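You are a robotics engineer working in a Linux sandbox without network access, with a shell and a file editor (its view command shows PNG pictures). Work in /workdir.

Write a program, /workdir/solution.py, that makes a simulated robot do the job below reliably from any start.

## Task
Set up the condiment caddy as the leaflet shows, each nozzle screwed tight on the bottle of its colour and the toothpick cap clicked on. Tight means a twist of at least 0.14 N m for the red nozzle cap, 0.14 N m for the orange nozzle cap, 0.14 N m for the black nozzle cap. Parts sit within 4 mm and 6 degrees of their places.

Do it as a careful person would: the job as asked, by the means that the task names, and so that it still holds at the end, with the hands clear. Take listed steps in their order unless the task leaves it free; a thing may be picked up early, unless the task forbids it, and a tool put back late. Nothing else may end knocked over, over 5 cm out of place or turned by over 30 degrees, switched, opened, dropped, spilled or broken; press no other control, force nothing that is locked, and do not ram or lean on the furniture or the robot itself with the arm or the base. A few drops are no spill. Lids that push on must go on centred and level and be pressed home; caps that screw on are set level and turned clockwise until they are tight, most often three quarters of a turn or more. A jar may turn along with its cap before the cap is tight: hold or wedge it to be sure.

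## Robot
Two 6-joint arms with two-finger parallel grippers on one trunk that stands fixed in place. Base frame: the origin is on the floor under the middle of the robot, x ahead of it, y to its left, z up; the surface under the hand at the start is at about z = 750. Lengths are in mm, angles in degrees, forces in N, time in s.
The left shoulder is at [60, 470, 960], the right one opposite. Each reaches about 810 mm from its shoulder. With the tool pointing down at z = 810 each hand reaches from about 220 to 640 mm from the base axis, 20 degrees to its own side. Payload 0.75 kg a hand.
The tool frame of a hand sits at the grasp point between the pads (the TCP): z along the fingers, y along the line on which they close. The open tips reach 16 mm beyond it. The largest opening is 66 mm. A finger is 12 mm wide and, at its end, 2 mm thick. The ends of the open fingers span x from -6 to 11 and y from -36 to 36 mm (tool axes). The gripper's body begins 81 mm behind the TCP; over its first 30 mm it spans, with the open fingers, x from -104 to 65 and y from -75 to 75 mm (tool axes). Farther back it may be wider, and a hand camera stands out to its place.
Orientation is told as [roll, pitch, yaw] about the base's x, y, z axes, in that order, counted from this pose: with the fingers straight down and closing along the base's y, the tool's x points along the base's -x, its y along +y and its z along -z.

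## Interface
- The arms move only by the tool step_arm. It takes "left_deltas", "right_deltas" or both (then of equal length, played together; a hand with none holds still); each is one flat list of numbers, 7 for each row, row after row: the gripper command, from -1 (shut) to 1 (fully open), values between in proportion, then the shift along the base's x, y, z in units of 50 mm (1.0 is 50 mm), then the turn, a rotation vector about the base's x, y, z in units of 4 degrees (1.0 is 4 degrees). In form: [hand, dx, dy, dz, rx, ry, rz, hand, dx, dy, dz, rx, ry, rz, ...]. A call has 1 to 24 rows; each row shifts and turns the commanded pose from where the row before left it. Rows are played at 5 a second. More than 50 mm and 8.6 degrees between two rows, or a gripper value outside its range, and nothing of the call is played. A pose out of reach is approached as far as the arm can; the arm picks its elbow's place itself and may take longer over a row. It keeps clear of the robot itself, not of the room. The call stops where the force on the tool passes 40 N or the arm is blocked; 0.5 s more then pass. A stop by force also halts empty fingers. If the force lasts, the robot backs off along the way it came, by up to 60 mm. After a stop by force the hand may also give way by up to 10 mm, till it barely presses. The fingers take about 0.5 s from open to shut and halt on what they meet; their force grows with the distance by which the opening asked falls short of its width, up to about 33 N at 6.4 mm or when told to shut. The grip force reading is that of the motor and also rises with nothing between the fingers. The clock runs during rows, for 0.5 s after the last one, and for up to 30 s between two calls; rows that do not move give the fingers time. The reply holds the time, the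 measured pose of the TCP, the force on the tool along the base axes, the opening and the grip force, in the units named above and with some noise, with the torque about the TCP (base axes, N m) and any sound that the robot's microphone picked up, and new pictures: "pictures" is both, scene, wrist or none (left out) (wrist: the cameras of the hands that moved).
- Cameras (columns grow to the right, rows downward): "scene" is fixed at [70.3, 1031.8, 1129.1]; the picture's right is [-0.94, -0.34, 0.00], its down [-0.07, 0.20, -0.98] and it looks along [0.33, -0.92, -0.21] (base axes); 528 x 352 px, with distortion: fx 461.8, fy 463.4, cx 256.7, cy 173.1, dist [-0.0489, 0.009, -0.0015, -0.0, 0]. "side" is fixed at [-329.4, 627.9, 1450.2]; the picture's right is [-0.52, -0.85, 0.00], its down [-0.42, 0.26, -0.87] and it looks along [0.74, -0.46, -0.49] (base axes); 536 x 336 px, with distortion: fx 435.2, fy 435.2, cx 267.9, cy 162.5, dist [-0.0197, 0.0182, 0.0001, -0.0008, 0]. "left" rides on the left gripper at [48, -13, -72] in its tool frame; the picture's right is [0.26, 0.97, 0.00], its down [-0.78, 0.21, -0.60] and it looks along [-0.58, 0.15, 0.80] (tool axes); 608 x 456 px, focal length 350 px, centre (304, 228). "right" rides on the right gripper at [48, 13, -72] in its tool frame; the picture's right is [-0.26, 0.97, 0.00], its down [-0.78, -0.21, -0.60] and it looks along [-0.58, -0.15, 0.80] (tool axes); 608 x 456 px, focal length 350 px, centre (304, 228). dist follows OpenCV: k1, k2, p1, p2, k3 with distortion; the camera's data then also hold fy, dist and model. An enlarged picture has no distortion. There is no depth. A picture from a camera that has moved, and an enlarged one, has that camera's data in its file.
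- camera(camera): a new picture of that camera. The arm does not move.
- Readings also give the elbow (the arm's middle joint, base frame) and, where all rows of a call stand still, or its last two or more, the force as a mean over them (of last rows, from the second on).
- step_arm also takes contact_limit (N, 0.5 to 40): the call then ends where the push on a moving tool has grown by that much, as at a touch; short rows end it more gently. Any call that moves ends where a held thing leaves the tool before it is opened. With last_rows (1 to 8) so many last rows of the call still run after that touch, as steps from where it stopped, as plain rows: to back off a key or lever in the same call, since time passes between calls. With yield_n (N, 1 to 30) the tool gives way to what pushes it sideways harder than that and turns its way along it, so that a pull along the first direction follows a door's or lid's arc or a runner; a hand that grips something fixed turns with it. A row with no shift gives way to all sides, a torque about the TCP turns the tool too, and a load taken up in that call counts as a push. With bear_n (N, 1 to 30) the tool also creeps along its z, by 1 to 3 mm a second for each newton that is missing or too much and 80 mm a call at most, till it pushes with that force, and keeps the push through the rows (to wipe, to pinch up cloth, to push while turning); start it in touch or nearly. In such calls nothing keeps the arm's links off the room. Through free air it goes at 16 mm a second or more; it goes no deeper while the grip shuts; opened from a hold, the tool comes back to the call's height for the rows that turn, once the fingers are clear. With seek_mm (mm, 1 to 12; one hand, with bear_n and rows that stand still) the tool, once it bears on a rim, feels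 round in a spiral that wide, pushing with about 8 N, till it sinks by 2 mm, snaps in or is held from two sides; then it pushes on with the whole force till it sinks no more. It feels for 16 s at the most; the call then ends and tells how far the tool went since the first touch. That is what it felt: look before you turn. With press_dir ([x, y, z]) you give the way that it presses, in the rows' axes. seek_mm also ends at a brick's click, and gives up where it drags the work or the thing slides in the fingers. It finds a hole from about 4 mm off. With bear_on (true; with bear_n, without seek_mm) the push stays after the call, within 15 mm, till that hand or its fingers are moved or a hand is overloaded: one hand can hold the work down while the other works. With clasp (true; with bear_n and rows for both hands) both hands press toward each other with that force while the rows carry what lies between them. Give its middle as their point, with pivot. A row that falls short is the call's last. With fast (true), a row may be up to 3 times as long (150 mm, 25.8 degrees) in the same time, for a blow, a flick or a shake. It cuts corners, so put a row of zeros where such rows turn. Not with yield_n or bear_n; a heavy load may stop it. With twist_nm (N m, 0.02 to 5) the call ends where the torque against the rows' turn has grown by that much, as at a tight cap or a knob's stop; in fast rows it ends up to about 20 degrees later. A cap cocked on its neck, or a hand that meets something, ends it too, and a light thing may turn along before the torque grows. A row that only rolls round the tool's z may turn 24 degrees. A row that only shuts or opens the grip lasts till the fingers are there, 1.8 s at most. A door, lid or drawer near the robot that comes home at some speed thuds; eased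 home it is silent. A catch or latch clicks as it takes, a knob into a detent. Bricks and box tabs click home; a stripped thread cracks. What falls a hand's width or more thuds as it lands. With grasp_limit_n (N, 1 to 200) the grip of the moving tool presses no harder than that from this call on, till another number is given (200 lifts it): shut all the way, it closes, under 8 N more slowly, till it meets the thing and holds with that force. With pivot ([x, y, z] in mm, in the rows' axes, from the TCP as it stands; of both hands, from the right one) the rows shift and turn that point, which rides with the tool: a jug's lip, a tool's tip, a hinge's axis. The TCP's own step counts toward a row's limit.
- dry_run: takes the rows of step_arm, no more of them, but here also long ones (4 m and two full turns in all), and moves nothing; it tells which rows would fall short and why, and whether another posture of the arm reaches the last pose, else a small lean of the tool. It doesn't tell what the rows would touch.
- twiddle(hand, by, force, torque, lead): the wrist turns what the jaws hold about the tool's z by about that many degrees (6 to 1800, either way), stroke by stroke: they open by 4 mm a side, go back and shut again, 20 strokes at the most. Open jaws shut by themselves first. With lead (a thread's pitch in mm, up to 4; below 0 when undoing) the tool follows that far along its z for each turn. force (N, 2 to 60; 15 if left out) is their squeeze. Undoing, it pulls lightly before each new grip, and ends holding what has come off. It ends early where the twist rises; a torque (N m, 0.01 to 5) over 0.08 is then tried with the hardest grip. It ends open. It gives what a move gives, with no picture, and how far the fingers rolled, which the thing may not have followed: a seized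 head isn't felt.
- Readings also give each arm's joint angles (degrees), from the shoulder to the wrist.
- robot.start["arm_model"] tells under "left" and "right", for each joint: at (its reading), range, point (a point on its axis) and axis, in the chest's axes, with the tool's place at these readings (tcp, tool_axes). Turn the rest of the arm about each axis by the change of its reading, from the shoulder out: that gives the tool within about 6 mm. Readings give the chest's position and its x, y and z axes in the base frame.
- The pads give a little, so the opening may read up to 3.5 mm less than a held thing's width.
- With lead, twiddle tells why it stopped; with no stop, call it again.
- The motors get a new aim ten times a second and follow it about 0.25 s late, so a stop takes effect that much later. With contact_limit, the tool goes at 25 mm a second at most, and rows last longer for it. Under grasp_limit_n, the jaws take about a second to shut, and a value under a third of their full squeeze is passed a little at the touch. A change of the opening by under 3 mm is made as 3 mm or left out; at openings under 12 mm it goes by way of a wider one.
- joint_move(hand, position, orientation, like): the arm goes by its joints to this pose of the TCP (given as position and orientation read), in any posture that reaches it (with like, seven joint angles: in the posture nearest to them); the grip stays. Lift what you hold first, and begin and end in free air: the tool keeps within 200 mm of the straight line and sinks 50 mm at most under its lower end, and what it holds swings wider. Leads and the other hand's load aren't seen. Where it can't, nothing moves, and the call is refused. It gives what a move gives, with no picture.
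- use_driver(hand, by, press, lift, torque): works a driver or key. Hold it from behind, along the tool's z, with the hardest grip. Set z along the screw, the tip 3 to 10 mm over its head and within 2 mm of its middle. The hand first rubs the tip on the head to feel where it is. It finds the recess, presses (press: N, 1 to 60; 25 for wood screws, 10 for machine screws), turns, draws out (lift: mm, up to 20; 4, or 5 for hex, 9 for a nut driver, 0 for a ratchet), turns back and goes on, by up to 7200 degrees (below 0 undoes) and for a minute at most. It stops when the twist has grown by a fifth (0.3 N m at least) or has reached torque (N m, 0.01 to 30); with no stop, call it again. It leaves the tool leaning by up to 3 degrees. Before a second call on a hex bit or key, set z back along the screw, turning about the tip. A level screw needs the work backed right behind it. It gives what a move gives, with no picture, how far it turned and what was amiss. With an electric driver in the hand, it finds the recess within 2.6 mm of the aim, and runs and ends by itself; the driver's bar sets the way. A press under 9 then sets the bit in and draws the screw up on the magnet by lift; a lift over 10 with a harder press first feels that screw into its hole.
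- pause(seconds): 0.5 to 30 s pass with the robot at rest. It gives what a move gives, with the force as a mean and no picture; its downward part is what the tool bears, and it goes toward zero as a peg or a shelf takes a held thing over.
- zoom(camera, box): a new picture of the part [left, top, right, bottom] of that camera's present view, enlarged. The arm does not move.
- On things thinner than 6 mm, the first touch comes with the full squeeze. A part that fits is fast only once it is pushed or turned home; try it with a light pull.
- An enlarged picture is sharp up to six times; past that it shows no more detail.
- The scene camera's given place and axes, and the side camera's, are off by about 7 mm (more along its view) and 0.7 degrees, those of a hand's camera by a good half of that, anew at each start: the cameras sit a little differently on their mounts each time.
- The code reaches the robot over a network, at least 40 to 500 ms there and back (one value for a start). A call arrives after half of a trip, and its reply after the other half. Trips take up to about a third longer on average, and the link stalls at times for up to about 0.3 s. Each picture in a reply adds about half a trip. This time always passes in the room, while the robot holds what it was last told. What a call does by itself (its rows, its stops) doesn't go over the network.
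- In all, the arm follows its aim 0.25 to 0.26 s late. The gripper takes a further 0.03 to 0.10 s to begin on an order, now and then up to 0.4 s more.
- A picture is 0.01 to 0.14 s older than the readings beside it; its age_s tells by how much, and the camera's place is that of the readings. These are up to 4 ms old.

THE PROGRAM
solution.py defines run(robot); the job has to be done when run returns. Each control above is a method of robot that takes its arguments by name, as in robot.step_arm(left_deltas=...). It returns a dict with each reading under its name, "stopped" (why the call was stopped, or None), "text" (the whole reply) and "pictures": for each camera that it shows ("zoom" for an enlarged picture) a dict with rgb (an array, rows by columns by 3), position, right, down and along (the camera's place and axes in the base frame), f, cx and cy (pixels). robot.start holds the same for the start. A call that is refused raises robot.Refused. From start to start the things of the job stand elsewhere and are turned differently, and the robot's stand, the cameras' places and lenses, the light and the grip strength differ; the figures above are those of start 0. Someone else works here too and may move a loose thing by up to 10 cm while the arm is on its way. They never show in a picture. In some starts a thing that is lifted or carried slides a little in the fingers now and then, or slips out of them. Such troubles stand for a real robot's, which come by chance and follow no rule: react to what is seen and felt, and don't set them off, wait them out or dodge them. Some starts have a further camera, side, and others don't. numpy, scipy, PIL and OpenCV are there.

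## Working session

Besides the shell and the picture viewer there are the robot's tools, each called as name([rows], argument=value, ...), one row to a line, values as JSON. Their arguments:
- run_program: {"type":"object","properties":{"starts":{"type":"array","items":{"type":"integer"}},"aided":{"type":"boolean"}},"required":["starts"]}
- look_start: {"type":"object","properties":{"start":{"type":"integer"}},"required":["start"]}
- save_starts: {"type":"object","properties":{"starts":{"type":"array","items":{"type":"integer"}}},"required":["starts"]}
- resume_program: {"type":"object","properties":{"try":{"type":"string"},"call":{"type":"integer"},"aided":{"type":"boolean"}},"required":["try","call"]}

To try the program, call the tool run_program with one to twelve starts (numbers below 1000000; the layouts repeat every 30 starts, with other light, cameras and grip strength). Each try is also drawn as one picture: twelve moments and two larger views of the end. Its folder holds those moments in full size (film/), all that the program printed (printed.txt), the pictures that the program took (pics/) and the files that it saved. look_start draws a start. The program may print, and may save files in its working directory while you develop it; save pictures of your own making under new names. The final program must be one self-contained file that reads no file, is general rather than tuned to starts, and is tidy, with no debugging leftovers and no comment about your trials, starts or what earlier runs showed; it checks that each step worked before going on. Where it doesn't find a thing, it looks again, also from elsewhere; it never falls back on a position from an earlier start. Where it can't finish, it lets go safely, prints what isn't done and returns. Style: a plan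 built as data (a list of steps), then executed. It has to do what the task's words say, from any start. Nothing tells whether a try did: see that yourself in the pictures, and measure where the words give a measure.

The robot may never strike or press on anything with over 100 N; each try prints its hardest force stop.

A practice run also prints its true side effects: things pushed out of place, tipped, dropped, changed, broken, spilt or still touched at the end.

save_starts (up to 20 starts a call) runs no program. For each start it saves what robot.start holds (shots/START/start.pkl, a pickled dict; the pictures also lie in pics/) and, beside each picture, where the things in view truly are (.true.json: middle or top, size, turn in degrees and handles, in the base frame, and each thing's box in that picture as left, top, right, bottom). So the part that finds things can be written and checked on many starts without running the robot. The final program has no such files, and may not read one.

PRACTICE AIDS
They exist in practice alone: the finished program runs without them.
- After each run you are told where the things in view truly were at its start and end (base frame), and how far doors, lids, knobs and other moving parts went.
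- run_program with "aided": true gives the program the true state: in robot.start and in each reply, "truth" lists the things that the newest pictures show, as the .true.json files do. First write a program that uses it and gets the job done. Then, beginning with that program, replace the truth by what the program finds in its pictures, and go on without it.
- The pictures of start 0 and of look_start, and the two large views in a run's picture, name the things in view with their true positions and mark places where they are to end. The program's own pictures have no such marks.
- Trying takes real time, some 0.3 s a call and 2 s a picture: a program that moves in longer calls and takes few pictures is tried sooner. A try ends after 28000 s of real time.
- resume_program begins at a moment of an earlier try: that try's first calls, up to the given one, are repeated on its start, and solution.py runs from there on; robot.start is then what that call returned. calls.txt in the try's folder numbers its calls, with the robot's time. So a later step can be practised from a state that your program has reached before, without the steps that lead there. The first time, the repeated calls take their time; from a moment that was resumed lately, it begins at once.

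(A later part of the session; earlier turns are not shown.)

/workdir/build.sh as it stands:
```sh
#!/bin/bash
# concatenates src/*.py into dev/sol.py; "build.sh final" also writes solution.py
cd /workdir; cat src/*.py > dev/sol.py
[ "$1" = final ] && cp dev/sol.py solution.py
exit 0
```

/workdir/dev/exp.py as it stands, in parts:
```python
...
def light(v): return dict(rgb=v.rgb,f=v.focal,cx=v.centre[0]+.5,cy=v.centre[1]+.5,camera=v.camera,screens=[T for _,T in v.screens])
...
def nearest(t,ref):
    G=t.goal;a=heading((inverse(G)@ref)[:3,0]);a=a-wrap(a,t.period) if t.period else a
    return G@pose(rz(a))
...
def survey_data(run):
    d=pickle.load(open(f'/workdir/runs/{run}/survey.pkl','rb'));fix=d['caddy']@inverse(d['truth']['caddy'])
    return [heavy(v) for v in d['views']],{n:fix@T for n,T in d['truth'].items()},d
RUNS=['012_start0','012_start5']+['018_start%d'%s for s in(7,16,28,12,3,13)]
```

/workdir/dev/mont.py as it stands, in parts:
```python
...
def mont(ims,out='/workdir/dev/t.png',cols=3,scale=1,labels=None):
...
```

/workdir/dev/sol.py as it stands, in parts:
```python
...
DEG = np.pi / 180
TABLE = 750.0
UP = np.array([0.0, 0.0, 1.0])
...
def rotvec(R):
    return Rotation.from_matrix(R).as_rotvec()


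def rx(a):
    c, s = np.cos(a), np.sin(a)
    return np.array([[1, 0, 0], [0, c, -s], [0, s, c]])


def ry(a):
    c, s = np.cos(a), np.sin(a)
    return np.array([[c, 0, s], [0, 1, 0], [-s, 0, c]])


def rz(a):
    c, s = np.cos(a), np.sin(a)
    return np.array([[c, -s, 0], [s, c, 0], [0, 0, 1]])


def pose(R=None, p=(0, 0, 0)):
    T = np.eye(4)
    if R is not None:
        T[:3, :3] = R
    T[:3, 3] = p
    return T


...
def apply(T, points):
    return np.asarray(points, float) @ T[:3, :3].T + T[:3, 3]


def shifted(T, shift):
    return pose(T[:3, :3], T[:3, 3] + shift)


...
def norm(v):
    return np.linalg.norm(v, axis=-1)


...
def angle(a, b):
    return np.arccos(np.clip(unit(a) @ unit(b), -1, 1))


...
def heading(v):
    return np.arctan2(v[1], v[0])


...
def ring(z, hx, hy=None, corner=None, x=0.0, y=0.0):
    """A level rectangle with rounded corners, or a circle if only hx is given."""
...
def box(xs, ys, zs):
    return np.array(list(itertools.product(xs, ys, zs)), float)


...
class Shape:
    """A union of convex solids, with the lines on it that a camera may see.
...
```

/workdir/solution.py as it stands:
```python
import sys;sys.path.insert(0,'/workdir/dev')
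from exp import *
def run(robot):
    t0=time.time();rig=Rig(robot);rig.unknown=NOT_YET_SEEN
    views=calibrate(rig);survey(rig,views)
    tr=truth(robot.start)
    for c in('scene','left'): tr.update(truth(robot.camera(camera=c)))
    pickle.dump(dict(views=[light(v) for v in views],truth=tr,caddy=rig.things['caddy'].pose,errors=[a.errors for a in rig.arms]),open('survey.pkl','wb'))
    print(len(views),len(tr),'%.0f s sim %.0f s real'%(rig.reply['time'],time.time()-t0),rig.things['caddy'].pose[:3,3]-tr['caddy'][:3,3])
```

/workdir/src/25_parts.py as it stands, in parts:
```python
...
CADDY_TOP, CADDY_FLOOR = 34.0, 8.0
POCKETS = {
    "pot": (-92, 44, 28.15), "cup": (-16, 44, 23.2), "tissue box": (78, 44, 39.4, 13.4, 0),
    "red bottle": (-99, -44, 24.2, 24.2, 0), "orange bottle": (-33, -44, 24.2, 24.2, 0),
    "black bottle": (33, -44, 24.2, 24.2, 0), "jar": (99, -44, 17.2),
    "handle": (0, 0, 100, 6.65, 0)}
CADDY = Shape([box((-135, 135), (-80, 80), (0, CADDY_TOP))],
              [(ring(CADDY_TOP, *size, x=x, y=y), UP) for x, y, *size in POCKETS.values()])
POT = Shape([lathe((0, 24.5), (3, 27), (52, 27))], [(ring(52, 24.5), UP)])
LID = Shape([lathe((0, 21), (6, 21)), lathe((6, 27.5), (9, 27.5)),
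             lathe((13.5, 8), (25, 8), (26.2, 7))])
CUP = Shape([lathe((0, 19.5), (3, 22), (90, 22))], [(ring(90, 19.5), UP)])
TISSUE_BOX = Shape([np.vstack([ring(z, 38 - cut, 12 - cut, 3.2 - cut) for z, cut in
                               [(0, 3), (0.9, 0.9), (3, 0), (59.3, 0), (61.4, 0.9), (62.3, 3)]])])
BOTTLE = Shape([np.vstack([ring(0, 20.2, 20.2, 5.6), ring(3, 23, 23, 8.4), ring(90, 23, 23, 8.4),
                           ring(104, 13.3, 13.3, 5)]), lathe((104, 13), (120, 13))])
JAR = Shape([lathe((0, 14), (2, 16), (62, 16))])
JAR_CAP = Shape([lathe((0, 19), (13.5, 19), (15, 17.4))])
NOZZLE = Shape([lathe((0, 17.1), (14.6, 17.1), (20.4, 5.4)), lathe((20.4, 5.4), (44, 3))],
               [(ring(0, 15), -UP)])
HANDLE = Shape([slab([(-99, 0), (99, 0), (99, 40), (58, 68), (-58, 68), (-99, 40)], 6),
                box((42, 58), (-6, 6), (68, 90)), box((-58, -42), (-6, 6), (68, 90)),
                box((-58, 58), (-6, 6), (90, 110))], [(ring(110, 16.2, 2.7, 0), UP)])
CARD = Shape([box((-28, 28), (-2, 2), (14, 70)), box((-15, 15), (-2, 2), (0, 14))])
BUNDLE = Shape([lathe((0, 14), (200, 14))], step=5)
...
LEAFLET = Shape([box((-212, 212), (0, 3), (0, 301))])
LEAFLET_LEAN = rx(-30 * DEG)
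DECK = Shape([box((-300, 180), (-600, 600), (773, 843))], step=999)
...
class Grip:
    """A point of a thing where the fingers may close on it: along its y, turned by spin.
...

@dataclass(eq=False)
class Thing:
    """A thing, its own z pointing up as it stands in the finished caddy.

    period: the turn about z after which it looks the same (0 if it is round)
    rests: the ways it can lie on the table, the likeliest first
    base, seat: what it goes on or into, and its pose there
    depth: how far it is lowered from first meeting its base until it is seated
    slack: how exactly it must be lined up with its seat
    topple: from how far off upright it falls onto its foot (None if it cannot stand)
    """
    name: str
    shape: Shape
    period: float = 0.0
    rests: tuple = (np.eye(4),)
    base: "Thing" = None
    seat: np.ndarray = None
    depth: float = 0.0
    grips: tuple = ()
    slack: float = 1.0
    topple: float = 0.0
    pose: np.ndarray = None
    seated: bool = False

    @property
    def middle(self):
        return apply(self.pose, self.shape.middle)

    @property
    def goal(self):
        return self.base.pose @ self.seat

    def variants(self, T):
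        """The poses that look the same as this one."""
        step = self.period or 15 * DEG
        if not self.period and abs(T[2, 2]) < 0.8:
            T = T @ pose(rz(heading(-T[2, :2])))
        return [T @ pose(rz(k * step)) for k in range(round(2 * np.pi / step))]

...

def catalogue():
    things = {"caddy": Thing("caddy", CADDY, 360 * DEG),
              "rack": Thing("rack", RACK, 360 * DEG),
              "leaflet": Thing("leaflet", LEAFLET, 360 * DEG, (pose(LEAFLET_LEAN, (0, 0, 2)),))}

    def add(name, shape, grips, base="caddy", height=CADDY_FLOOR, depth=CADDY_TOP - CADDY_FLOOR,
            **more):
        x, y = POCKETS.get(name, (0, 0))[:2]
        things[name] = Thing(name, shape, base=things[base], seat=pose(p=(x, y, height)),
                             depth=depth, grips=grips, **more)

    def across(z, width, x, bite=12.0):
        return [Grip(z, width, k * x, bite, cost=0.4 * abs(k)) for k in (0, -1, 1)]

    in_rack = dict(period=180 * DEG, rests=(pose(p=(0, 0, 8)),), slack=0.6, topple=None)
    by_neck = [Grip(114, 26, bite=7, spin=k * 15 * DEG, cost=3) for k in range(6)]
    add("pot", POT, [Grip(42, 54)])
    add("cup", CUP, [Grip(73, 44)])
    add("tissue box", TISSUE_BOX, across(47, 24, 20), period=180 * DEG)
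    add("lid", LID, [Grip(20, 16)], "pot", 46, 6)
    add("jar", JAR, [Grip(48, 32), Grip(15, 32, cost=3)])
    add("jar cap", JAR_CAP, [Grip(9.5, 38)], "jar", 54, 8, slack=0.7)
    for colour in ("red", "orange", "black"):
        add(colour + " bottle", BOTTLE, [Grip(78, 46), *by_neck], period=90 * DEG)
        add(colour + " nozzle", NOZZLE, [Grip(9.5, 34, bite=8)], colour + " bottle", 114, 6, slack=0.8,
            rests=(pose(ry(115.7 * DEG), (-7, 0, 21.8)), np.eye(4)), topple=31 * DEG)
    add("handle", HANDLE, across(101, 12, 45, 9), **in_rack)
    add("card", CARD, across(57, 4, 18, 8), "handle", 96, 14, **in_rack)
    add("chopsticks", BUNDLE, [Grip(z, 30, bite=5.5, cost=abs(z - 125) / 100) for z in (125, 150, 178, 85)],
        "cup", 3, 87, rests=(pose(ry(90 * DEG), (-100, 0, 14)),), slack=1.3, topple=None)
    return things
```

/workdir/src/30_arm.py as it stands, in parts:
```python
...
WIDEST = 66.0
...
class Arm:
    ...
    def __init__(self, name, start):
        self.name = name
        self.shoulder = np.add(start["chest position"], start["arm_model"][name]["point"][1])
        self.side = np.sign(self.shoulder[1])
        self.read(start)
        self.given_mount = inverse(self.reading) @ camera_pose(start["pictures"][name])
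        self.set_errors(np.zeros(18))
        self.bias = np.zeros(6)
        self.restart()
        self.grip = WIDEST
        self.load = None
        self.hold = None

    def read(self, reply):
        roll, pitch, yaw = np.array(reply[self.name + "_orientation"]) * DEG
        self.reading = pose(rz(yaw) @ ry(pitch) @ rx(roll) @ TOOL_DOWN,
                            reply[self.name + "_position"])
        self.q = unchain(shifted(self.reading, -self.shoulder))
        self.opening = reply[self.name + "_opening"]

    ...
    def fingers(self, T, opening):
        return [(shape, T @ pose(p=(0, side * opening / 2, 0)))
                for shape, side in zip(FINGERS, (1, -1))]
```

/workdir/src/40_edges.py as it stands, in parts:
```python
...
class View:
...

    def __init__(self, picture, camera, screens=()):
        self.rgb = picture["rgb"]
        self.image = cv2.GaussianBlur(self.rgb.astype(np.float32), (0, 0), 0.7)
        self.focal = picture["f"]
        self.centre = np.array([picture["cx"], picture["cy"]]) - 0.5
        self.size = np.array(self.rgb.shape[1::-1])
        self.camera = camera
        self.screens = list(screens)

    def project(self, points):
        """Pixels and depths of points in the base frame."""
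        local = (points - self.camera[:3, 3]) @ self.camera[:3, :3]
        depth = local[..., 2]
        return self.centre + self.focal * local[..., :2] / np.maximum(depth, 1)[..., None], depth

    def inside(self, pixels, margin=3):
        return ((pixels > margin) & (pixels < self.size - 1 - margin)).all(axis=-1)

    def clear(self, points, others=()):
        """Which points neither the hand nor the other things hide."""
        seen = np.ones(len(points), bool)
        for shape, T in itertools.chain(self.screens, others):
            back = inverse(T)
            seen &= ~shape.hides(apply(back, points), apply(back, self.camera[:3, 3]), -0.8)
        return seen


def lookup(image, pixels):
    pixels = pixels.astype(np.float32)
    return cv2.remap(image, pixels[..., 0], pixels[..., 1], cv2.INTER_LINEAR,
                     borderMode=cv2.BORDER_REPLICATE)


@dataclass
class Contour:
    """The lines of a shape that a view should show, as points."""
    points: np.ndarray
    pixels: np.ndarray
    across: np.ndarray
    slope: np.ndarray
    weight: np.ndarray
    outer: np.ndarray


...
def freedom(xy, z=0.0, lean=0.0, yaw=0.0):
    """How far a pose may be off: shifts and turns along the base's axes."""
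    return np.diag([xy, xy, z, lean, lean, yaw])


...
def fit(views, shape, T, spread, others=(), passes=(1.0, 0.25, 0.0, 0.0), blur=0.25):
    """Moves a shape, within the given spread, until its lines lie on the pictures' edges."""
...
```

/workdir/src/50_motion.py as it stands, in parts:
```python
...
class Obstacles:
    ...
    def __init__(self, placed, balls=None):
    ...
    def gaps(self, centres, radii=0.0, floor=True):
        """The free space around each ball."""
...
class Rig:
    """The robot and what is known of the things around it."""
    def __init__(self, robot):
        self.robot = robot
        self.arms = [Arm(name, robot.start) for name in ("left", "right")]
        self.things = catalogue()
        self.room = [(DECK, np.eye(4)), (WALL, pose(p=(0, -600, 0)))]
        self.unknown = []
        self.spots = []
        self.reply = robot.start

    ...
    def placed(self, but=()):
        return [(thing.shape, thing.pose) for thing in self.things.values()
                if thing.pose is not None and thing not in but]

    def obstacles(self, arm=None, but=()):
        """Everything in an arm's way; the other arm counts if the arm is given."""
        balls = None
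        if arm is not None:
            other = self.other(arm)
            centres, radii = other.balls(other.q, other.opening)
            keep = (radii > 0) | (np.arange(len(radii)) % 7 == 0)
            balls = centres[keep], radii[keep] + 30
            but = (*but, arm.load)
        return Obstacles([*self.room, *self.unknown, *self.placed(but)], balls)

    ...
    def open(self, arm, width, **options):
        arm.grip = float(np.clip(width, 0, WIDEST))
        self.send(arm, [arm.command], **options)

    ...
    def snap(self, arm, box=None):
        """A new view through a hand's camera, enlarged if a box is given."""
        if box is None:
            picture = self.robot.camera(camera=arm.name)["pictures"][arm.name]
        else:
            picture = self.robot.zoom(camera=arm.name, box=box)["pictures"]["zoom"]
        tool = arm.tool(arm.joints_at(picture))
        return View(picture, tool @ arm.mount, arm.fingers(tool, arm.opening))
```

View /workdir/dev/t.png

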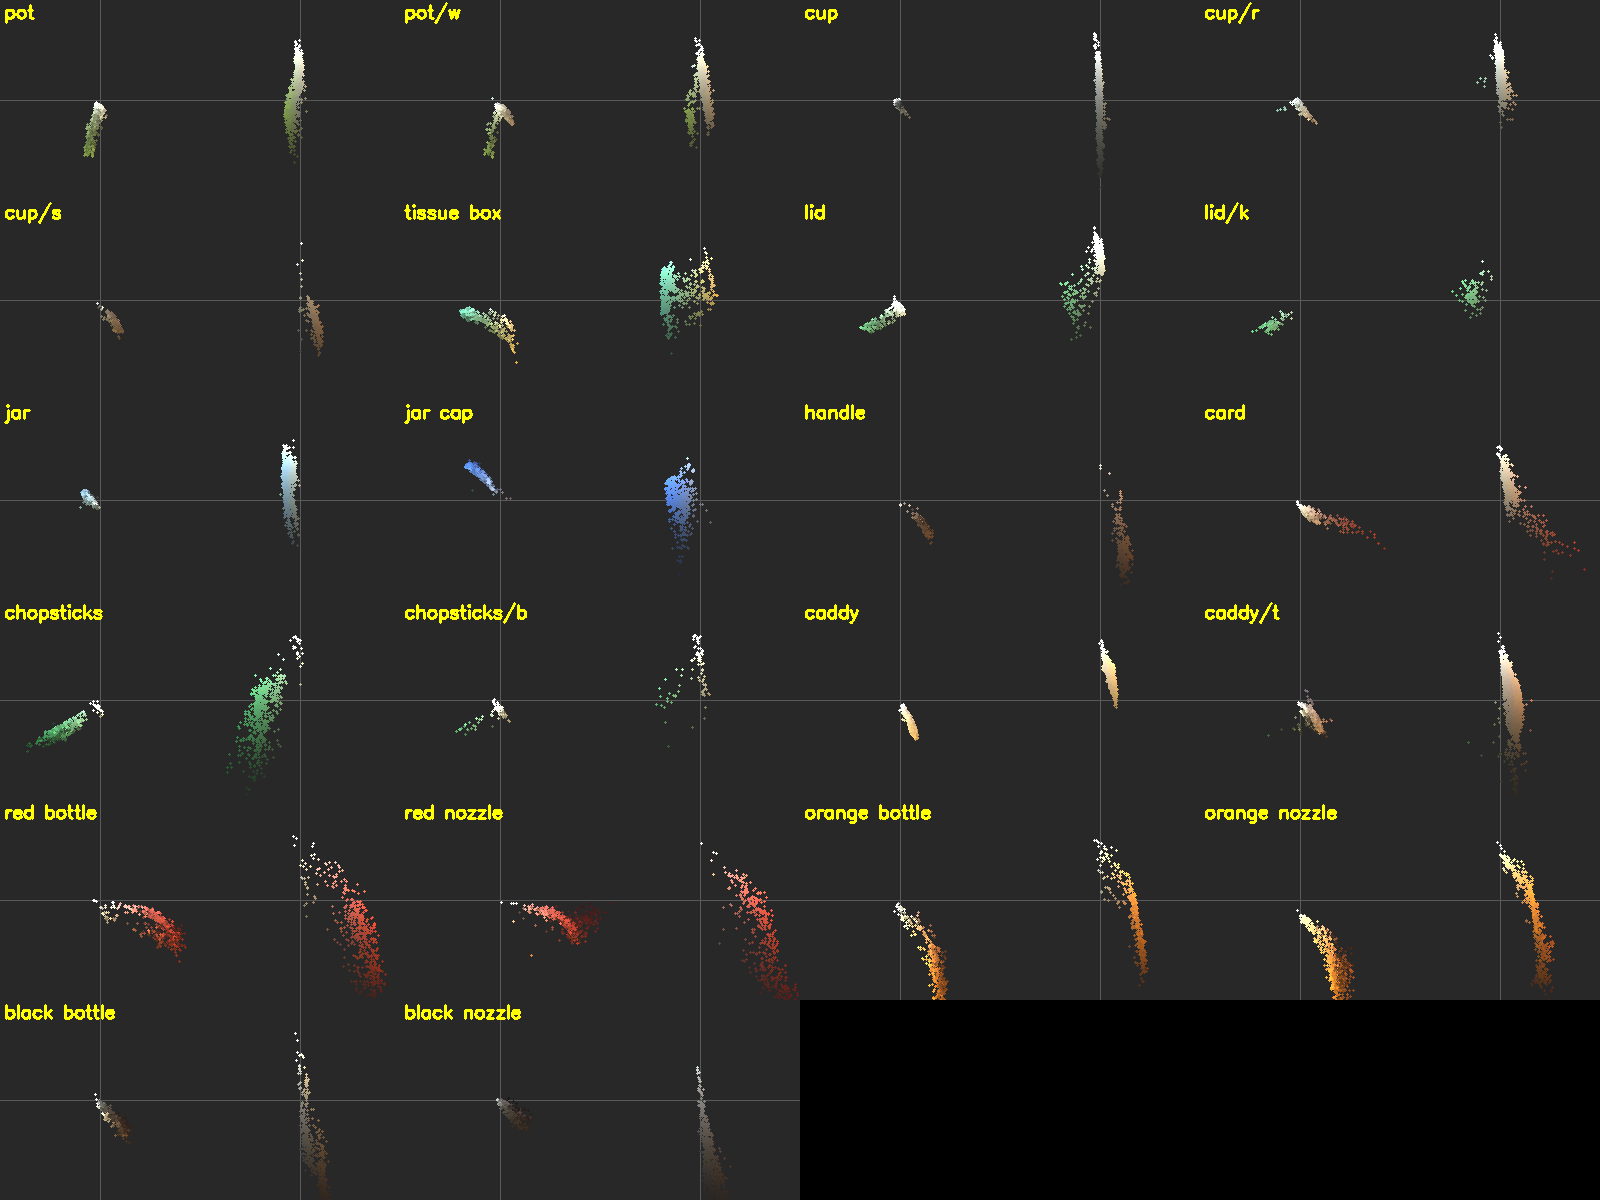

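```bash
cd /workdir; python3 - <<'E'
p='src/25_parts.py';s=open(p).read()
a=s.index("@dataclass(eq=False)\nclass Thing");b=s.index("    @property\n    def middle")
s=s[:a]+'''@dataclass(eq=False)
class Thing:
    """A thing, its own z pointing up as it stands in the finished caddy.

    paint: for each of its colours, points at which it shows that colour
    period: the turn about z after which it looks the same (0 if it is round)
    rests: how it may be turned when found on the table; falls: how, after a fall
    base, seat: what it goes on or into, and its pose there
    depth: how far it is lowered from first meeting its base until it is seated
    slack: how exactly it must be lined up with its seat
    topple: from how far off upright it falls onto its foot (None if it cannot stand)
    """
    name: str
    shape: Shape
    paint: dict
    period: float = 0.0
    rests: tuple = (np.eye(4),)
    falls: tuple = ()
    base: "Thing" = None
    seat: np.ndarray = None
    depth: float = 0.0
    grips: tuple = ()
    slack: float = 1.0
    topple: float = 0.0
    pose: np.ndarray = None
    seated: bool = False

'''+s[b:]
a=s.index("def catalogue")
s=s[:a]+'''def catalogue():
    """The things of the job by name, the most striking first."""
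    things = {}

    def add(name, shape, paint, grips=(), base="caddy", height=CADDY_FLOOR,
            depth=CADDY_TOP - CADDY_FLOOR, **more):
        x, y = POCKETS.get(name, (0, 0))[:2]
        things[name] = Thing(name, shape, paint, base=things[base] if grips else None,
                             seat=pose(p=(x, y, height)), depth=depth, grips=grips, **more)

    def across(z, width, x, bite=12.0):
        return [Grip(z, width, k * x, bite, cost=0.4 * abs(k)) for k in (0, -1, 1)]

    def core(half, *zs):
        return box((-half, half), (-half, half), zs)

    def laid(shape, R):
        low = (shape.corners @ R.T)[:, 2].min()
        return pose(R, np.r_[-(R @ shape.middle)[:2], -low])

    def tumbled(shape, *turns):
        return tuple(laid(shape, turn) for turn in turns)

    on_side, on_face, on_head = ry(90 * DEG), rx(90 * DEG), ry(180 * DEG)
    in_rack = dict(period=180 * DEG, rests=(pose(p=(0, 0, 8)),), slack=0.6, topple=None)
    by_neck = [Grip(114, 26, bite=7, spin=k * 15 * DEG, cost=3) for k in range(6)]
    add("caddy", CADDY, {"beech": box((-129, -66, 0, 66, 129), (-75, -14, 75), [CADDY_TOP])},
        period=360 * DEG)
    add("leaflet", LEAFLET, {"grey": box(np.linspace(-204, 204, 7), [0], (6, 100, 190))},
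        period=360 * DEG, rests=(pose(LEAFLET_LEAN, (0, 0, 2)),))
    add("handle", HANDLE, {"brown": np.vstack([box((-90, -60, 0, 60, 90), [0], (22, 38)),
                                               box((-48, 0, 48), [0], (60, 100))])},
        across(101, 12, 45, 9), falls=tumbled(HANDLE, on_face), **in_rack)
    add("card", CARD, {"pale": box((-23, 0, 23), [0], (20, 42, 65))}, across(57, 4, 18, 8),
        "handle", 96, 14, falls=tumbled(CARD, on_face), **in_rack)
    for colour in ("red", "orange", "black"):
        add(colour + " bottle", BOTTLE, {colour: core(16, 8, 84)}, [Grip(78, 46), *by_neck],
            period=90 * DEG, falls=tumbled(BOTTLE, on_side))
    add("tissue box", TISSUE_BOX, {"teal": box((-31, 0, 31), (-7, 7), (8, 56))}, across(47, 24, 20),
        period=180 * DEG, falls=tumbled(TISSUE_BOX, on_face, on_side))
    add("jar", JAR, {"sky": core(8, 8, 32, 56)}, [Grip(48, 32), Grip(15, 32, cost=3)],
        falls=tumbled(JAR, on_side))
    add("pot", POT, {"relish": core(5, 38), "pale": core(16, 14, 50)}, [Grip(42, 54)],
        falls=tumbled(POT, on_side))
    add("lid", LID, {"pale": ring(8, 21)[::6], "green": core(2, 20)}, [Grip(20, 16)], "pot", 46, 6)
    add("cup", CUP, {"grey": core(10, 90)}, [Grip(73, 44)], falls=tumbled(CUP, on_side))
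    add("jar cap", JAR_CAP, {"blue": core(9, 8)}, [Grip(9.5, 38)], "jar", 54, 8, slack=0.7,
        falls=tumbled(JAR_CAP, on_head))
    add("chopsticks", BUNDLE, {"green": core(5, 8, 50, 95, 150, 192), "pale": core(3, 122)},
        [Grip(z, 30, bite=5.5, cost=abs(z - 125) / 100) for z in (125, 150, 178, 85)],
        "cup", 3, 87, rests=tumbled(BUNDLE, on_side), slack=1.3, topple=None)
    for colour in ("red", "orange", "black"):
        add(colour + " nozzle", NOZZLE, {colour: np.vstack([core(8, 4, 12), core(1, 28)])},
            [Grip(9.5, 34, bite=8)], colour + " bottle", 114, 6, slack=0.8, topple=31 * DEG,
            rests=(laid(NOZZLE, ry(115.7 * DEG)), np.eye(4)))
    return things


'''
s=s.replace("LEAFLET_LEAN = ","LEAFLET_STAND = Shape([box((-212, 212), (40, 200), (0, 60)), box((-212, 212), (110, 200), (0, 180))],\n                      step=999)\nLEAFLET_LEAN = ")
open(p,'w').write(s)
p='src/40_edges.py';s=open(p).read()
s=s.replace('''    def __init__(self, picture, camera, screens=()):
        self.rgb = picture["rgb"]
''','''    def __init__(self, picture, camera, screens=(), gain=1.0):
        self.rgb = picture["rgb"]
        self.gain = gain
''')
s=s.replace('''        return seen


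def lookup''','''        return seen

    @functools.cached_property
    def window(self):
        """Ones where the picture shows more than the hand's own fingers."""
        mask = np.pad(np.ones(self.size[::-1] - 4, np.uint8), 2)
        for shape, T in self.screens:
            outline = cv2.convexHull(self.project(apply(T, shape.corners))[0].astype(np.int32))
            cv2.fillConvexPoly(mask, outline, 0)
            cv2.polylines(mask, [outline], True, 0, 8)
        return mask

    def colours(self, points):
        """The colours at a grid of points, and which of these are in view."""
        pixels, depth = self.project(points)
        return lookup(self.image, pixels) * self.gain, (lookup(self.window, pixels) > 0) & (depth > 20)


def lookup''')
open(p,'w').write(s)
p='src/30_arm.py';s=open(p).read()
s=s.replace("        self.grip = WIDEST\n","        self.gain = np.ones(3, np.float32)\n        self.grip = WIDEST\n")
open(p,'w').write(s)
p='src/50_motion.py';s=open(p).read()
s=s.replace("arm.fingers(tool, arm.opening))","arm.fingers(tool, arm.opening), arm.gain)")
open(p,'w').write(s)
E
cat > src/45_find.py <<'E'
# ---------------------------------------------------------------- finding things

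TABLE_COLOUR = np.array([125, 95, 66])
COLOURS = {  # in shade, in bright light, and how closely the hue keeps to that
    "wood": ((75, 55, 36), (200, 165, 135), 0.07), "beech": ((150, 115, 62), (225, 195, 140), 0.06),
    "pale": ((140, 130, 105), (255, 255, 235), 0.07), "grey": ((35, 35, 30), (220, 222, 205), 0.05),
    "relish": ((65, 80, 33), (135, 155, 90), 0.1), "teal": ((50, 95, 68), (125, 205, 160), 0.1),
    "green": ((18, 60, 28), (100, 170, 115), 0.13), "sky": ((55, 70, 75), (175, 210, 215), 0.07),
    "blue": ((28, 45, 85), (100, 135, 200), 0.14), "brown": ((30, 17, 8), (80, 52, 31), 0.08),
    "red": ((65, 10, 4), (215, 85, 65), 0.18), "orange": ((85, 36, 3), (245, 165, 50), 0.17),
    "black": ((12, 9, 6), (55, 48, 40), 0.1)}
CELL = 4.0
WHOLE_TABLE = (np.array([170.0, -660.0]), np.array([930.0, 520.0]))


def likeness(rgb, colour):
    """From 0 to 1: how well balanced pixels match a colour, in whatever light."""
    dark, bright, hue = COLOURS[colour]
    axes = np.float32([[1 / hue, 0, 1.6], [-1 / hue, -1 / hue, 1.6], [0, 1 / hue, 1.6]])
    dark, bright, shade = (np.log(np.float32(x) + 8) @ axes for x in (dark, bright, rgb))
    shade, track = shade - dark, bright - dark
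    shade -= np.clip(shade @ track / (track @ track), 0, 1)[..., None] * track
    return np.exp(-np.einsum("...i,...i", shade, shade) / 4)


def vote(views, points, colour, others=None):
    """The share of the views that show a colour at each of a grid of points, and their number."""
    total, count = np.zeros(points.shape[:2]), np.zeros(points.shape[:2])
    for view in views:
        rgb, seen = view.colours(points)
        if others is not None:
            seen &= view.clear(points[0], others)
        total[seen] += likeness(rgb[seen], colour)
        count += seen
    return total / (count + 0.3), count


def table_grid(low, high, z=0.0):
    xs, ys = (np.arange(a, b, CELL) for a, b in zip(low, high))
    return np.stack([*np.meshgrid(xs, ys), np.full((len(ys), len(xs)), TABLE + z)], -1)


def outskirts(thing, T):
    """Points on the table around a thing."""
    points = apply(T, thing.shape.corners)
    points = points[points[:, 2] < points[:, 2].min() + 45]
    ways = ring(0, 1)[::6] @ rz(heading(T[:3, 0])).T
    return (points[(points @ ways.T).argmax(axis=0)] + 16 * ways) * (1 - UP)


def proposals(views, thing, rests, area, allowed, count=5):
    """The poses on the table at which the views best show a thing's colours."""
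    grid, found = table_grid(*area), []

    @functools.cache
    def layer(colour, z):
        return np.float32(vote(views, grid + z * UP, colour)[0])

    for rest in rests:
        upright = rest[2, 2] > 0.99
        period = thing.period if upright else 2 * np.pi
        step = np.clip(12 / thing.shape.radius, 4 * DEG, 15 * DEG)
        for yaw in np.arange(0, period or step, step):
            T, score = pose(rz(yaw)) @ rest, 1.0
            groups = [(colour, apply(T, points), 1 / len(thing.paint))
                      for colour, points in thing.paint.items()]
            for colour, points, power in [*groups, ("wood", outskirts(thing, T), 0.5)]:
                share = sum(cv2.warpAffine(
                    layer(colour, 6 * round(z / 6)), np.array([[1, 0, -x / CELL], [0, 1, -y / CELL]]),
                    grid.shape[1::-1], flags=cv2.INTER_NEAREST) for x, y, z in points)
                score = score * (share / len(points)) ** power
            score = score * allowed
            for _ in range(3):
                _, peak, _, (column, row) = cv2.minMaxLoc(score)
                found.append((peak, shifted(T, grid[row, column])))
                cv2.circle(score, (column, row), 6, 0, -1)
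    chosen = []
    for peak, T in sorted(found, key=lambda item: -item[0]):
        ends = apply(T, [thing.shape.low, thing.shape.high] if thing.period else
                     [thing.shape.low * UP, thing.shape.high * UP])
        if len(chosen) < count and peak > 0.4 * (chosen[0][0] if chosen else 0.1) and all(
                norm(ends - old).max() > 0.5 * thing.shape.radius for _, _, old in chosen):
            chosen.append((peak, T, ends))
    return [T for _, T, _ in chosen]


def painted(views, thing, T, others):
    """How well the views show a thing's colours at a pose, and what share of it they can see."""
    votes = [vote(views, apply(T, points)[None], colour, others) for colour, points in thing.paint.items()]
    return (np.mean([(share * (count + 0.3)).sum() / (count.sum() + 0.5) for share, count in votes]),
            np.mean([count.mean() for _, count in votes]))


def clearest(views, thing, T, others, count):
    """The views that show most of a thing, from different sides."""
    points, chosen = apply(T, thing.shape.skin), []
    merit = {}
    for view in views:
        pixels, depth = view.project(points)
        seen = view.inside(pixels) & (depth > 20)
        if seen.any():
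            merit[view] = view.clear(points[seen], others).sum() / np.sqrt(depth[seen].mean())
    while merit and len(chosen) < count:
        chosen.append(max(merit, key=merit.get))
        del merit[chosen[-1]]
        for view in merit:
            apart = angle(*(v.camera[:3, 3] - points.mean(axis=0) for v in (view, chosen[-1])))
            merit[view] *= min(1, 0.6 + apart)
    return chosen


def loose(thing, T, xy, yaw):
    """The freedom of a thing that rests on something level."""
    return freedom(xy, 0, 0, yaw if thing.period or abs(T[2, 2]) < 0.99 else 0)


def detect(rig, views, thing, rests, area=WHOLE_TABLE):
    """The best-supported pose of a thing on the table, with its merit from 0 to 1."""
    others, grid = rig.placed([thing]), table_grid(*area)
    allowed = rig.obstacles(but=[thing]).gaps(grid.reshape(-1, 3) + 14 * UP, floor=False) > 8
    best = (0.0, None)
    for T in proposals(views, thing, rests, area, np.float32(allowed).reshape(grid.shape[:2])):
        spread = loose(thing, T, 5, np.clip(8 / thing.shape.radius, 3 * DEG, 14 * DEG))
        found = fit(clearest(views, thing, T, others, 4), thing.shape, T, spread, others, blur=0.6)
        merit = found.support * np.sqrt(painted(views, thing, found.pose, others)[0])
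        best = max(best, (merit, found.pose), key=lambda item: item[0])
    return best


def table_top(views):
    """Points of the table that lie well inside its edges."""
    grid = table_grid(*WHOLE_TABLE)
    wood = cv2.morphologyEx(np.uint8(vote(views, grid, "wood")[0] > 0.45), cv2.MORPH_OPEN, np.ones((7, 7)))
    _, labels, sizes, _ = cv2.connectedComponentsWithStats(wood)
    top = np.zeros_like(wood)
    cells = cv2.findNonZero(np.uint8(labels == 1 + sizes[1:, cv2.CC_STAT_AREA].argmax()))
    cv2.fillConvexPoly(top, cv2.convexHull(cells), 1)
    inner = cv2.erode(top, np.ones((19, 19)), borderValue=0)
    return grid[::2, ::2][inner[::2, ::2] > 0]


E
./build.sh; cd dev; cat > dt.py <<'E'
from exp import *
from mont import mont
import types
def prep(run):
    views,tr,d=survey_data(run);s=int(run.split('start')[1])%30
    rig=Rig(types.SimpleNamespace(start=pickle.load(open(f'/workdir/shots/{s}/start.pkl','rb'))));rig.things['caddy'].pose=d['caddy']
    cam=[0]*8+[1]*8+[1]*6+[0]*6;G=apply(d['caddy'],ring(0,170))[None]
    for k in(0,1):
        vs=[v for v,c in zip(views,cam) if c==k];g=TABLE_COLOUR/np.median(np.vstack([rgb[seen] for rgb,seen in(v.colours(G) for v in vs[:8])]),0)
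        for v in vs:v.gain=np.float32(g)
    return rig,views,tr
if __name__=='__main__':
  for run in [RUNS[int(k)] for k in sys.argv[1:]]:
    rig,views,tr=prep(run);out=run[4:];t0=time.time()
    for n,t in list(rig.things.items())[1:]:
        m,T=detect(rig,views,t,t.rests);t.pose=T
        if T is None: out+=' %s NONE'%n;continue
        if n in tr:
            G=t.nearest(tr[n],T);e=norm(apply(G,t.shape.middle)-t.middle);a=norm(rotvec(G[:3,:3]@T[:3,:3].T))/DEG
            out+=' %s %.2f'%(n[:3]+n.split()[-1][0].upper(),m)+('(%.0f,%.0f)'%(e,a) if e>2.5 or a>4 else '')
        else: out+=' %s %.2f %s %.0f'%(n,m,T[:2,3].round(),heading(T[:3,0])/DEG)
    print(out,'%.0fs'%(time.time()-t0),len(table_top(views)),flush=True)
E
export OMP_NUM_THREADS=1; (python3 dt.py 0 2 4 6 > p0.txt 2>&1 & python3 dt.py 1 3 5 7 > p1.txt 2>&1; wait); cat p0.txt p1.txt
```

```text
start0 leaflet 0.06 [751. 414.] 137 hanH 0.39 carC 0.11(272,19) redB 0.46 oraB 0.49 blaB 0.34 tisB 0.58 jarJ 0.63 potP 0.59 lidL 0.73 cupC 0.02(690,0) jarC 0.65 choC 0.50 redN 0.62 oraN 0.51 blaN 0.54 42s 5740
start7 leaflet 0.02 [ 537. -529.] -179 hanH 0.29(3,1) carC 0.07(786,73) redB 0.47(3,3) oraB 0.34(3,1) blaB 0.11(424,28) tisB 0.55(3,0) jarJ 0.40 potP 0.38 lidL 0.48 cupC 0.34 jarC 0.59 choC 0.45 redN 0.42(4,2) oraN 0.34 blaN 0.07(274,94) 39s 2999
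start28 leaflet 0.15 [475. 359.] -0 hanH 0.39 carC 0.15(479,75) redB 0.49 oraB 0.44(3,1) blaB 0.09(522,14) tisB 0.71 jarJ 0.66 potP 0.39 lidL 0.61 cupC 0.50 jarC 0.75 choC 0.40(3,1) redN 0.63 oraN 0.44(3,0) blaN 0.50(3,1) 46s 4891
start3 leaflet 0.18 [ 535. -592.] 1 hanH 0.32 carC 0.12(803,58) redB 0.48 oraB 0.44 blaB 0.11(120,35) tisB 0.51(3,0) jarJ 0.56 potP 0.46 lidL 0.67 cupC 0.02(305,0) jarC 0.45(3,0) choC 0.42 redN 0.50 oraN 0.43 blaN 0.08(302,19) 38s 2706
start5 leaflet 0.04 [693. 210.] -94 hanH 0.47 carC 0.14(798,79) redB 0.51 oraB 0.52 blaB 0.00(496,8) tisB 0.71 jarJ 0.67 potP 0.54 lidL 0.65 cupC 0.54 jarC 0.79 choC 0.58 redN 0.67 oraN 0.64 blaN 0.57 38s 6048
start16 leaflet 0.04 [ 239. -432.] 91 hanH 0.29 carC 0.07(817,87) redB 0.50 oraB 0.43 blaB 0.32 tisB 0.64 jarJ 0.49 potP 0.49 lidL 0.47 cupC 0.60 jarC 0.85 choC 0.50 redN 0.54 oraN 0.12(21,71) blaN 0.40 37s 5087
start12 leaflet 0.20 [ 501. -549.] 180 hanH 0.37 carC 0.09(381,34) redB 0.48 oraB 0.46 blaB 0.46 tisB 0.64 jarJ 0.58 potP 0.48 lidL 0.68 cupC 0.05(170,0) jarC 0.71 choC 0.43 redN 0.52(1,30) oraN 0.43 blaN 0.48 53s 3052
start13 leaflet 0.25 [ 776. -313.] -104 hanH 0.35 carC 0.15(314,37) redB 0.46 oraB 0.48 blaB 0.34 tisB 0.66 jarJ 0.52 potP 0.43 lidL 0.67 cupC 0.07(421,0) jarC 0.72 choC 0.43 redN 0.62 oraN 0.60 blaN 0.44 47s 4971
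```

```bash
cd /workdir/dev; cat > t1.py <<'E'
from dt import *
ims=[];lab=[]
for k in(1,2,6):
    rig,views,tr=prep(RUNS[k]);g=table_grid(*WHOLE_TABLE)
    for col,z in(('wood',0),('black',8),('black',84),('grey',90),('grey',8),('pale',50)):
        m=vote(views,g+z*UP,col)[0];im=np.dstack([np.uint8(m*255)]*3)
        for n in('black bottle','cup','card','black nozzle'):
            cv2.circle(im,tuple(((tr[n][:2,3]-WHOLE_TABLE[0])/CELL).astype(int).tolist()),9,(255,0,0))
        ims.append(im);lab.append(col+str(z))
mont(ims,cols=6,scale=1.5,labels=lab)
E
python3 t1.py
```

```text
(no output)
```

View /workdir/dev/t.png

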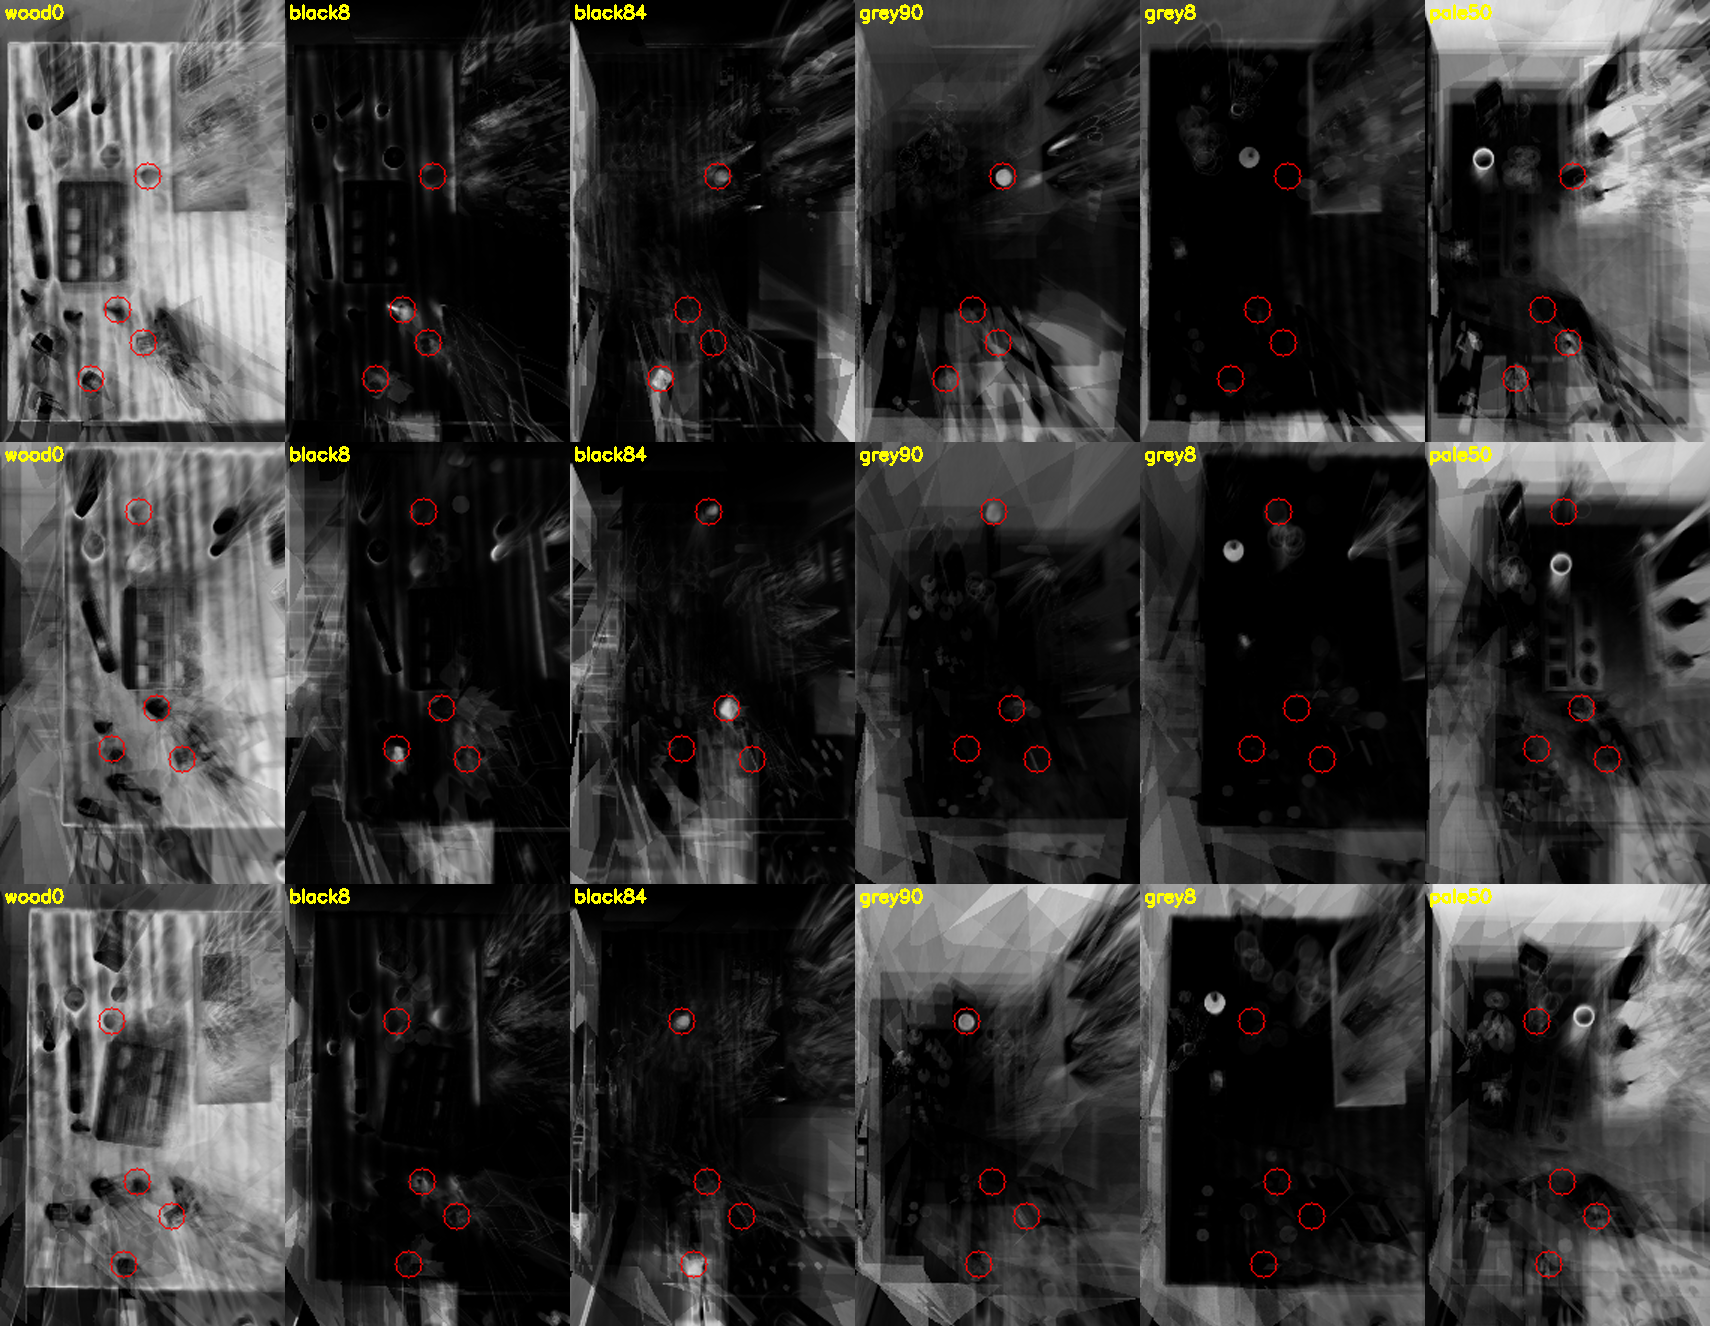

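```bash
cd /workdir; python3 - <<'E'
p='src/45_find.py';s=open(p).read()
s=s.replace('''"black": ((12, 9, 6), (55, 48, 40), 0.1)}''','''"black": ((12, 9, 6), (55, 48, 40), 0.1), "paper": ((105, 98, 80), (225, 222, 195), 0.05)}''')
a=s.index("    for rest in rests:");b=s.index("            for _ in range(3):")
s=s[:a]+'''    def share(colour, points):
        return sum(cv2.warpAffine(
            layer(colour, 6 * round(z / 6)), np.array([[1, 0, -x / CELL], [0, 1, -y / CELL]]),
            grid.shape[1::-1], flags=cv2.INTER_NEAREST) for x, y, z in points) / len(points)

    for rest in rests:
        period = thing.period if rest[2, 2] > 0.99 else 2 * np.pi
        step = np.clip(12 / thing.shape.radius, 4 * DEG, 15 * DEG)
        for yaw in np.arange(0, period or step, step):
            T = pose(rz(yaw)) @ rest
            around = outskirts(thing, T)
            score = allowed * np.sqrt(share("wood", around))
            for colour, points in thing.paint.items():
                points = apply(T, points)
                contrast = share(colour, points) - 0.6 * share(colour, around + np.median(points[:, 2]) * UP)
                score *= np.maximum(contrast, 0.01) ** (1 / len(thing.paint))
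'''+s[b:]
a=s.index("def detect(");
s=s[:a]+'''def best_supported(rig, views, thing, poses, reach=5.0):
    """The pose, near one of these, that the views bear out best, with its merit from 0 to 1."""
    others, best = rig.placed([thing]), (0.0, None)
    for T in poses:
        spread = loose(thing, T, reach, np.clip(2 * reach / thing.shape.radius, 3 * DEG, 18 * DEG))
        found = fit(clearest(views, thing, T, others, 4), thing.shape, T, spread, others, blur=0.6)
        merit = found.support * np.sqrt(painted(views, thing, found.pose, others)[0])
        best = max(best, (merit, found.pose), key=lambda item: item[0])
    return best


def detect(rig, views, thing, rests, area=WHOLE_TABLE):
    """Searches a part of the table for a thing."""
    grid = table_grid(*area)
    cells = grid.reshape(-1, 3)
    allowed = (rig.inside_table(cells) > -10) & (
        rig.obstacles(but=[thing]).gaps(cells + 14 * UP, floor=False) > 8)
    poses = proposals(views, thing, rests, area, np.float32(allowed).reshape(grid.shape[:2]))
    return best_supported(rig, views, thing, poses, max(5, thing.shape.radius / 18))


def table_edges(views):
    """The lines that bound the table, each as a normal and an offset."""
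    grid = table_grid(*WHOLE_TABLE)
    wood = cv2.morphologyEx(np.uint8(vote(views, grid, "wood")[0] > 0.45), cv2.MORPH_OPEN, np.ones((7, 7)))
    _, labels, sizes, _ = cv2.connectedComponentsWithStats(wood)
    return ConvexHull(grid[labels == 1 + sizes[1:, cv2.CC_STAT_AREA].argmax(), :2]).equations


'''
open(p,'w').write(s)
p='src/25_parts.py';s=open(p).read()
s=s.replace('{"grey": box(np.linspace(-204, 204, 7), [0], (6, 100, 190))}','{"paper": box(np.linspace(-200, 200, 7), [0], (8, 28, 110))}')
s=s.replace("{colour: core(16, 8, 84)}","{colour: core(16, 72, 86)}")
open(p,'w').write(s)
p='src/50_motion.py';s=open(p).read()
s=s.replace("        self.spots = []\n","        self.table = None\n")
s=s.replace('''    def obstacles(self, arm=None''','''    def inside_table(self, points):
        """How far points lie inside the table's edges."""
        return -(points[:, :2] @ self.table[:, :2].T + self.table[:, 2]).max(axis=1)

    def obstacles(self, arm=None''')
open(p,'w').write(s)
p='dev/dt.py';s=open(p).read()
s=s.replace("    return rig,views,tr","    rig.table=table_edges(views)\n    return rig,views,tr").replace(",len(table_top(views))","")
s=s.replace("m,T=detect(rig,views,t,t.rests);t.pose=T","m,T=detect(rig,views,t,t.rests) if n!='card' else best_supported(rig,views,t,[P@pose(p=(0,-50,0)) for P in t.base.variants(t.base.pose)],3);t.pose=T")
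open(p,'w').write(s)
E
./build.sh; cd dev; export OMP_NUM_THREADS=1; (python3 dt.py 0 2 4 6 > p0.txt 2>&1 & python3 dt.py 1 3 5 7 > p1.txt 2>&1; wait); cat p0.txt p1.txt
```

```text
start0 leaflet 0.34 [ 637. -323.] -83 hanH 0.39 carC 0.30 redB 0.55 oraB 0.05(20,39) blaB 0.06(467,30) tisB 0.58 jarJ 0.63 potP 0.01(707,0) lidL 0.23(319,0) cupC 0.04(737,0) jarC 0.70 choC 0.04(175,21) redN 0.01(142,103) oraN 0.07(201,106) blaN 0.54 35s
start7 leaflet 0.14 [ 864. -177.] -97 hanH 0.29(3,1) carC 0.15(3,1) redB 0.03(268,11) oraB 0.02(412,37) blaB 0.38 tissue box NONE jarJ 0.04(44,0) potP 0.10(350,0) lidL 0.14(494,0) cupC 0.04(903,0) jar cap NONE choC 0.07(417,9) redN 0.25(3,0) orange nozzle NONE blaN 0.07(286,31) 32s
start28 leaflet 0.20 [ 655. -196.] -104 hanH 0.39 carC 0.39(3,0) red bottle NONE oraB 0.40(3,1) blaB 0.12(540,13) tissue box NONE jar NONE potP 0.39 lidL 0.21(496,0) cupC 0.03(844,0) jarC 0.75 choC 0.10(426,38) redN 0.15(554,125) oraN 0.06(236,120) blaN 0.46(3,1) 39s
start3 leaflet 0.32 [ 687. -285.] -92 hanH 0.33 carC 0.28 redB 0.02(91,37) orange bottle NONE blaB 0.04(489,12) tissue box NONE jarJ 0.03(516,0) potP 0.07(262,0) lidL 0.18(371,0) cupC 0.10(281,0) jar cap NONE choC 0.06(366,150) redN 0.03(184,116) orange nozzle NONE blaN 0.09(23,115) 34s
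start5 leaflet 0.24 [ 473. -548.] -180 hanH 0.47 carC 0.39 redB 0.03(300,21) orange bottle NONE blaB 0.06(502,36) tissue box NONE jarJ 0.67 potP 0.08(137,0) lidL 0.10(228,0) cupC 0.54 jarC 0.00(175,0) choC 0.02(249,93) redN 0.69 orange nozzle NONE blaN 0.60 33s
start16 leaflet 0.19 [ 705. -488.] -179 hanH 0.05(587,15) carC 0.13(596,11) redB 0.10(39,18) orange bottle NONE blaB 0.05(489,31) tisB 0.06(72,14) jarJ 0.49 potP 0.49 lidL 0.45 cupC 0.07(453,0) jar cap NONE choC 0.02(485,176) redN 0.08(175,103) orange nozzle NONE blaN 0.07(576,94) 27s
start12 leaflet 0.04 [ 781. -118.] 47 hanH 0.04(611,48) carC 0.19(587,34) red bottle NONE oraB 0.02(708,10) blaB 0.03(250,32) tisB 0.66 jarJ 0.57 potP 0.48 lidL 0.68 cupC 0.39 jarC 0.74 choC 0.05(166,97) redN 0.27(663,124) oraN 0.00(725,98) blaN 0.17(528,128) 36s
start13 leaflet 0.17 [ 797. -295.] -91 hanH 0.08(61,0) carC 0.11(115,0) redB 0.49 oraB 0.48 blaB 0.05(45,12) tisB 0.66 jarJ 0.53 potP 0.43 lidL 0.67 cupC 0.10(197,0) jarC 0.72 choC 0.43 redN 0.62 oraN 0.58 blaN 0.44 41s
```

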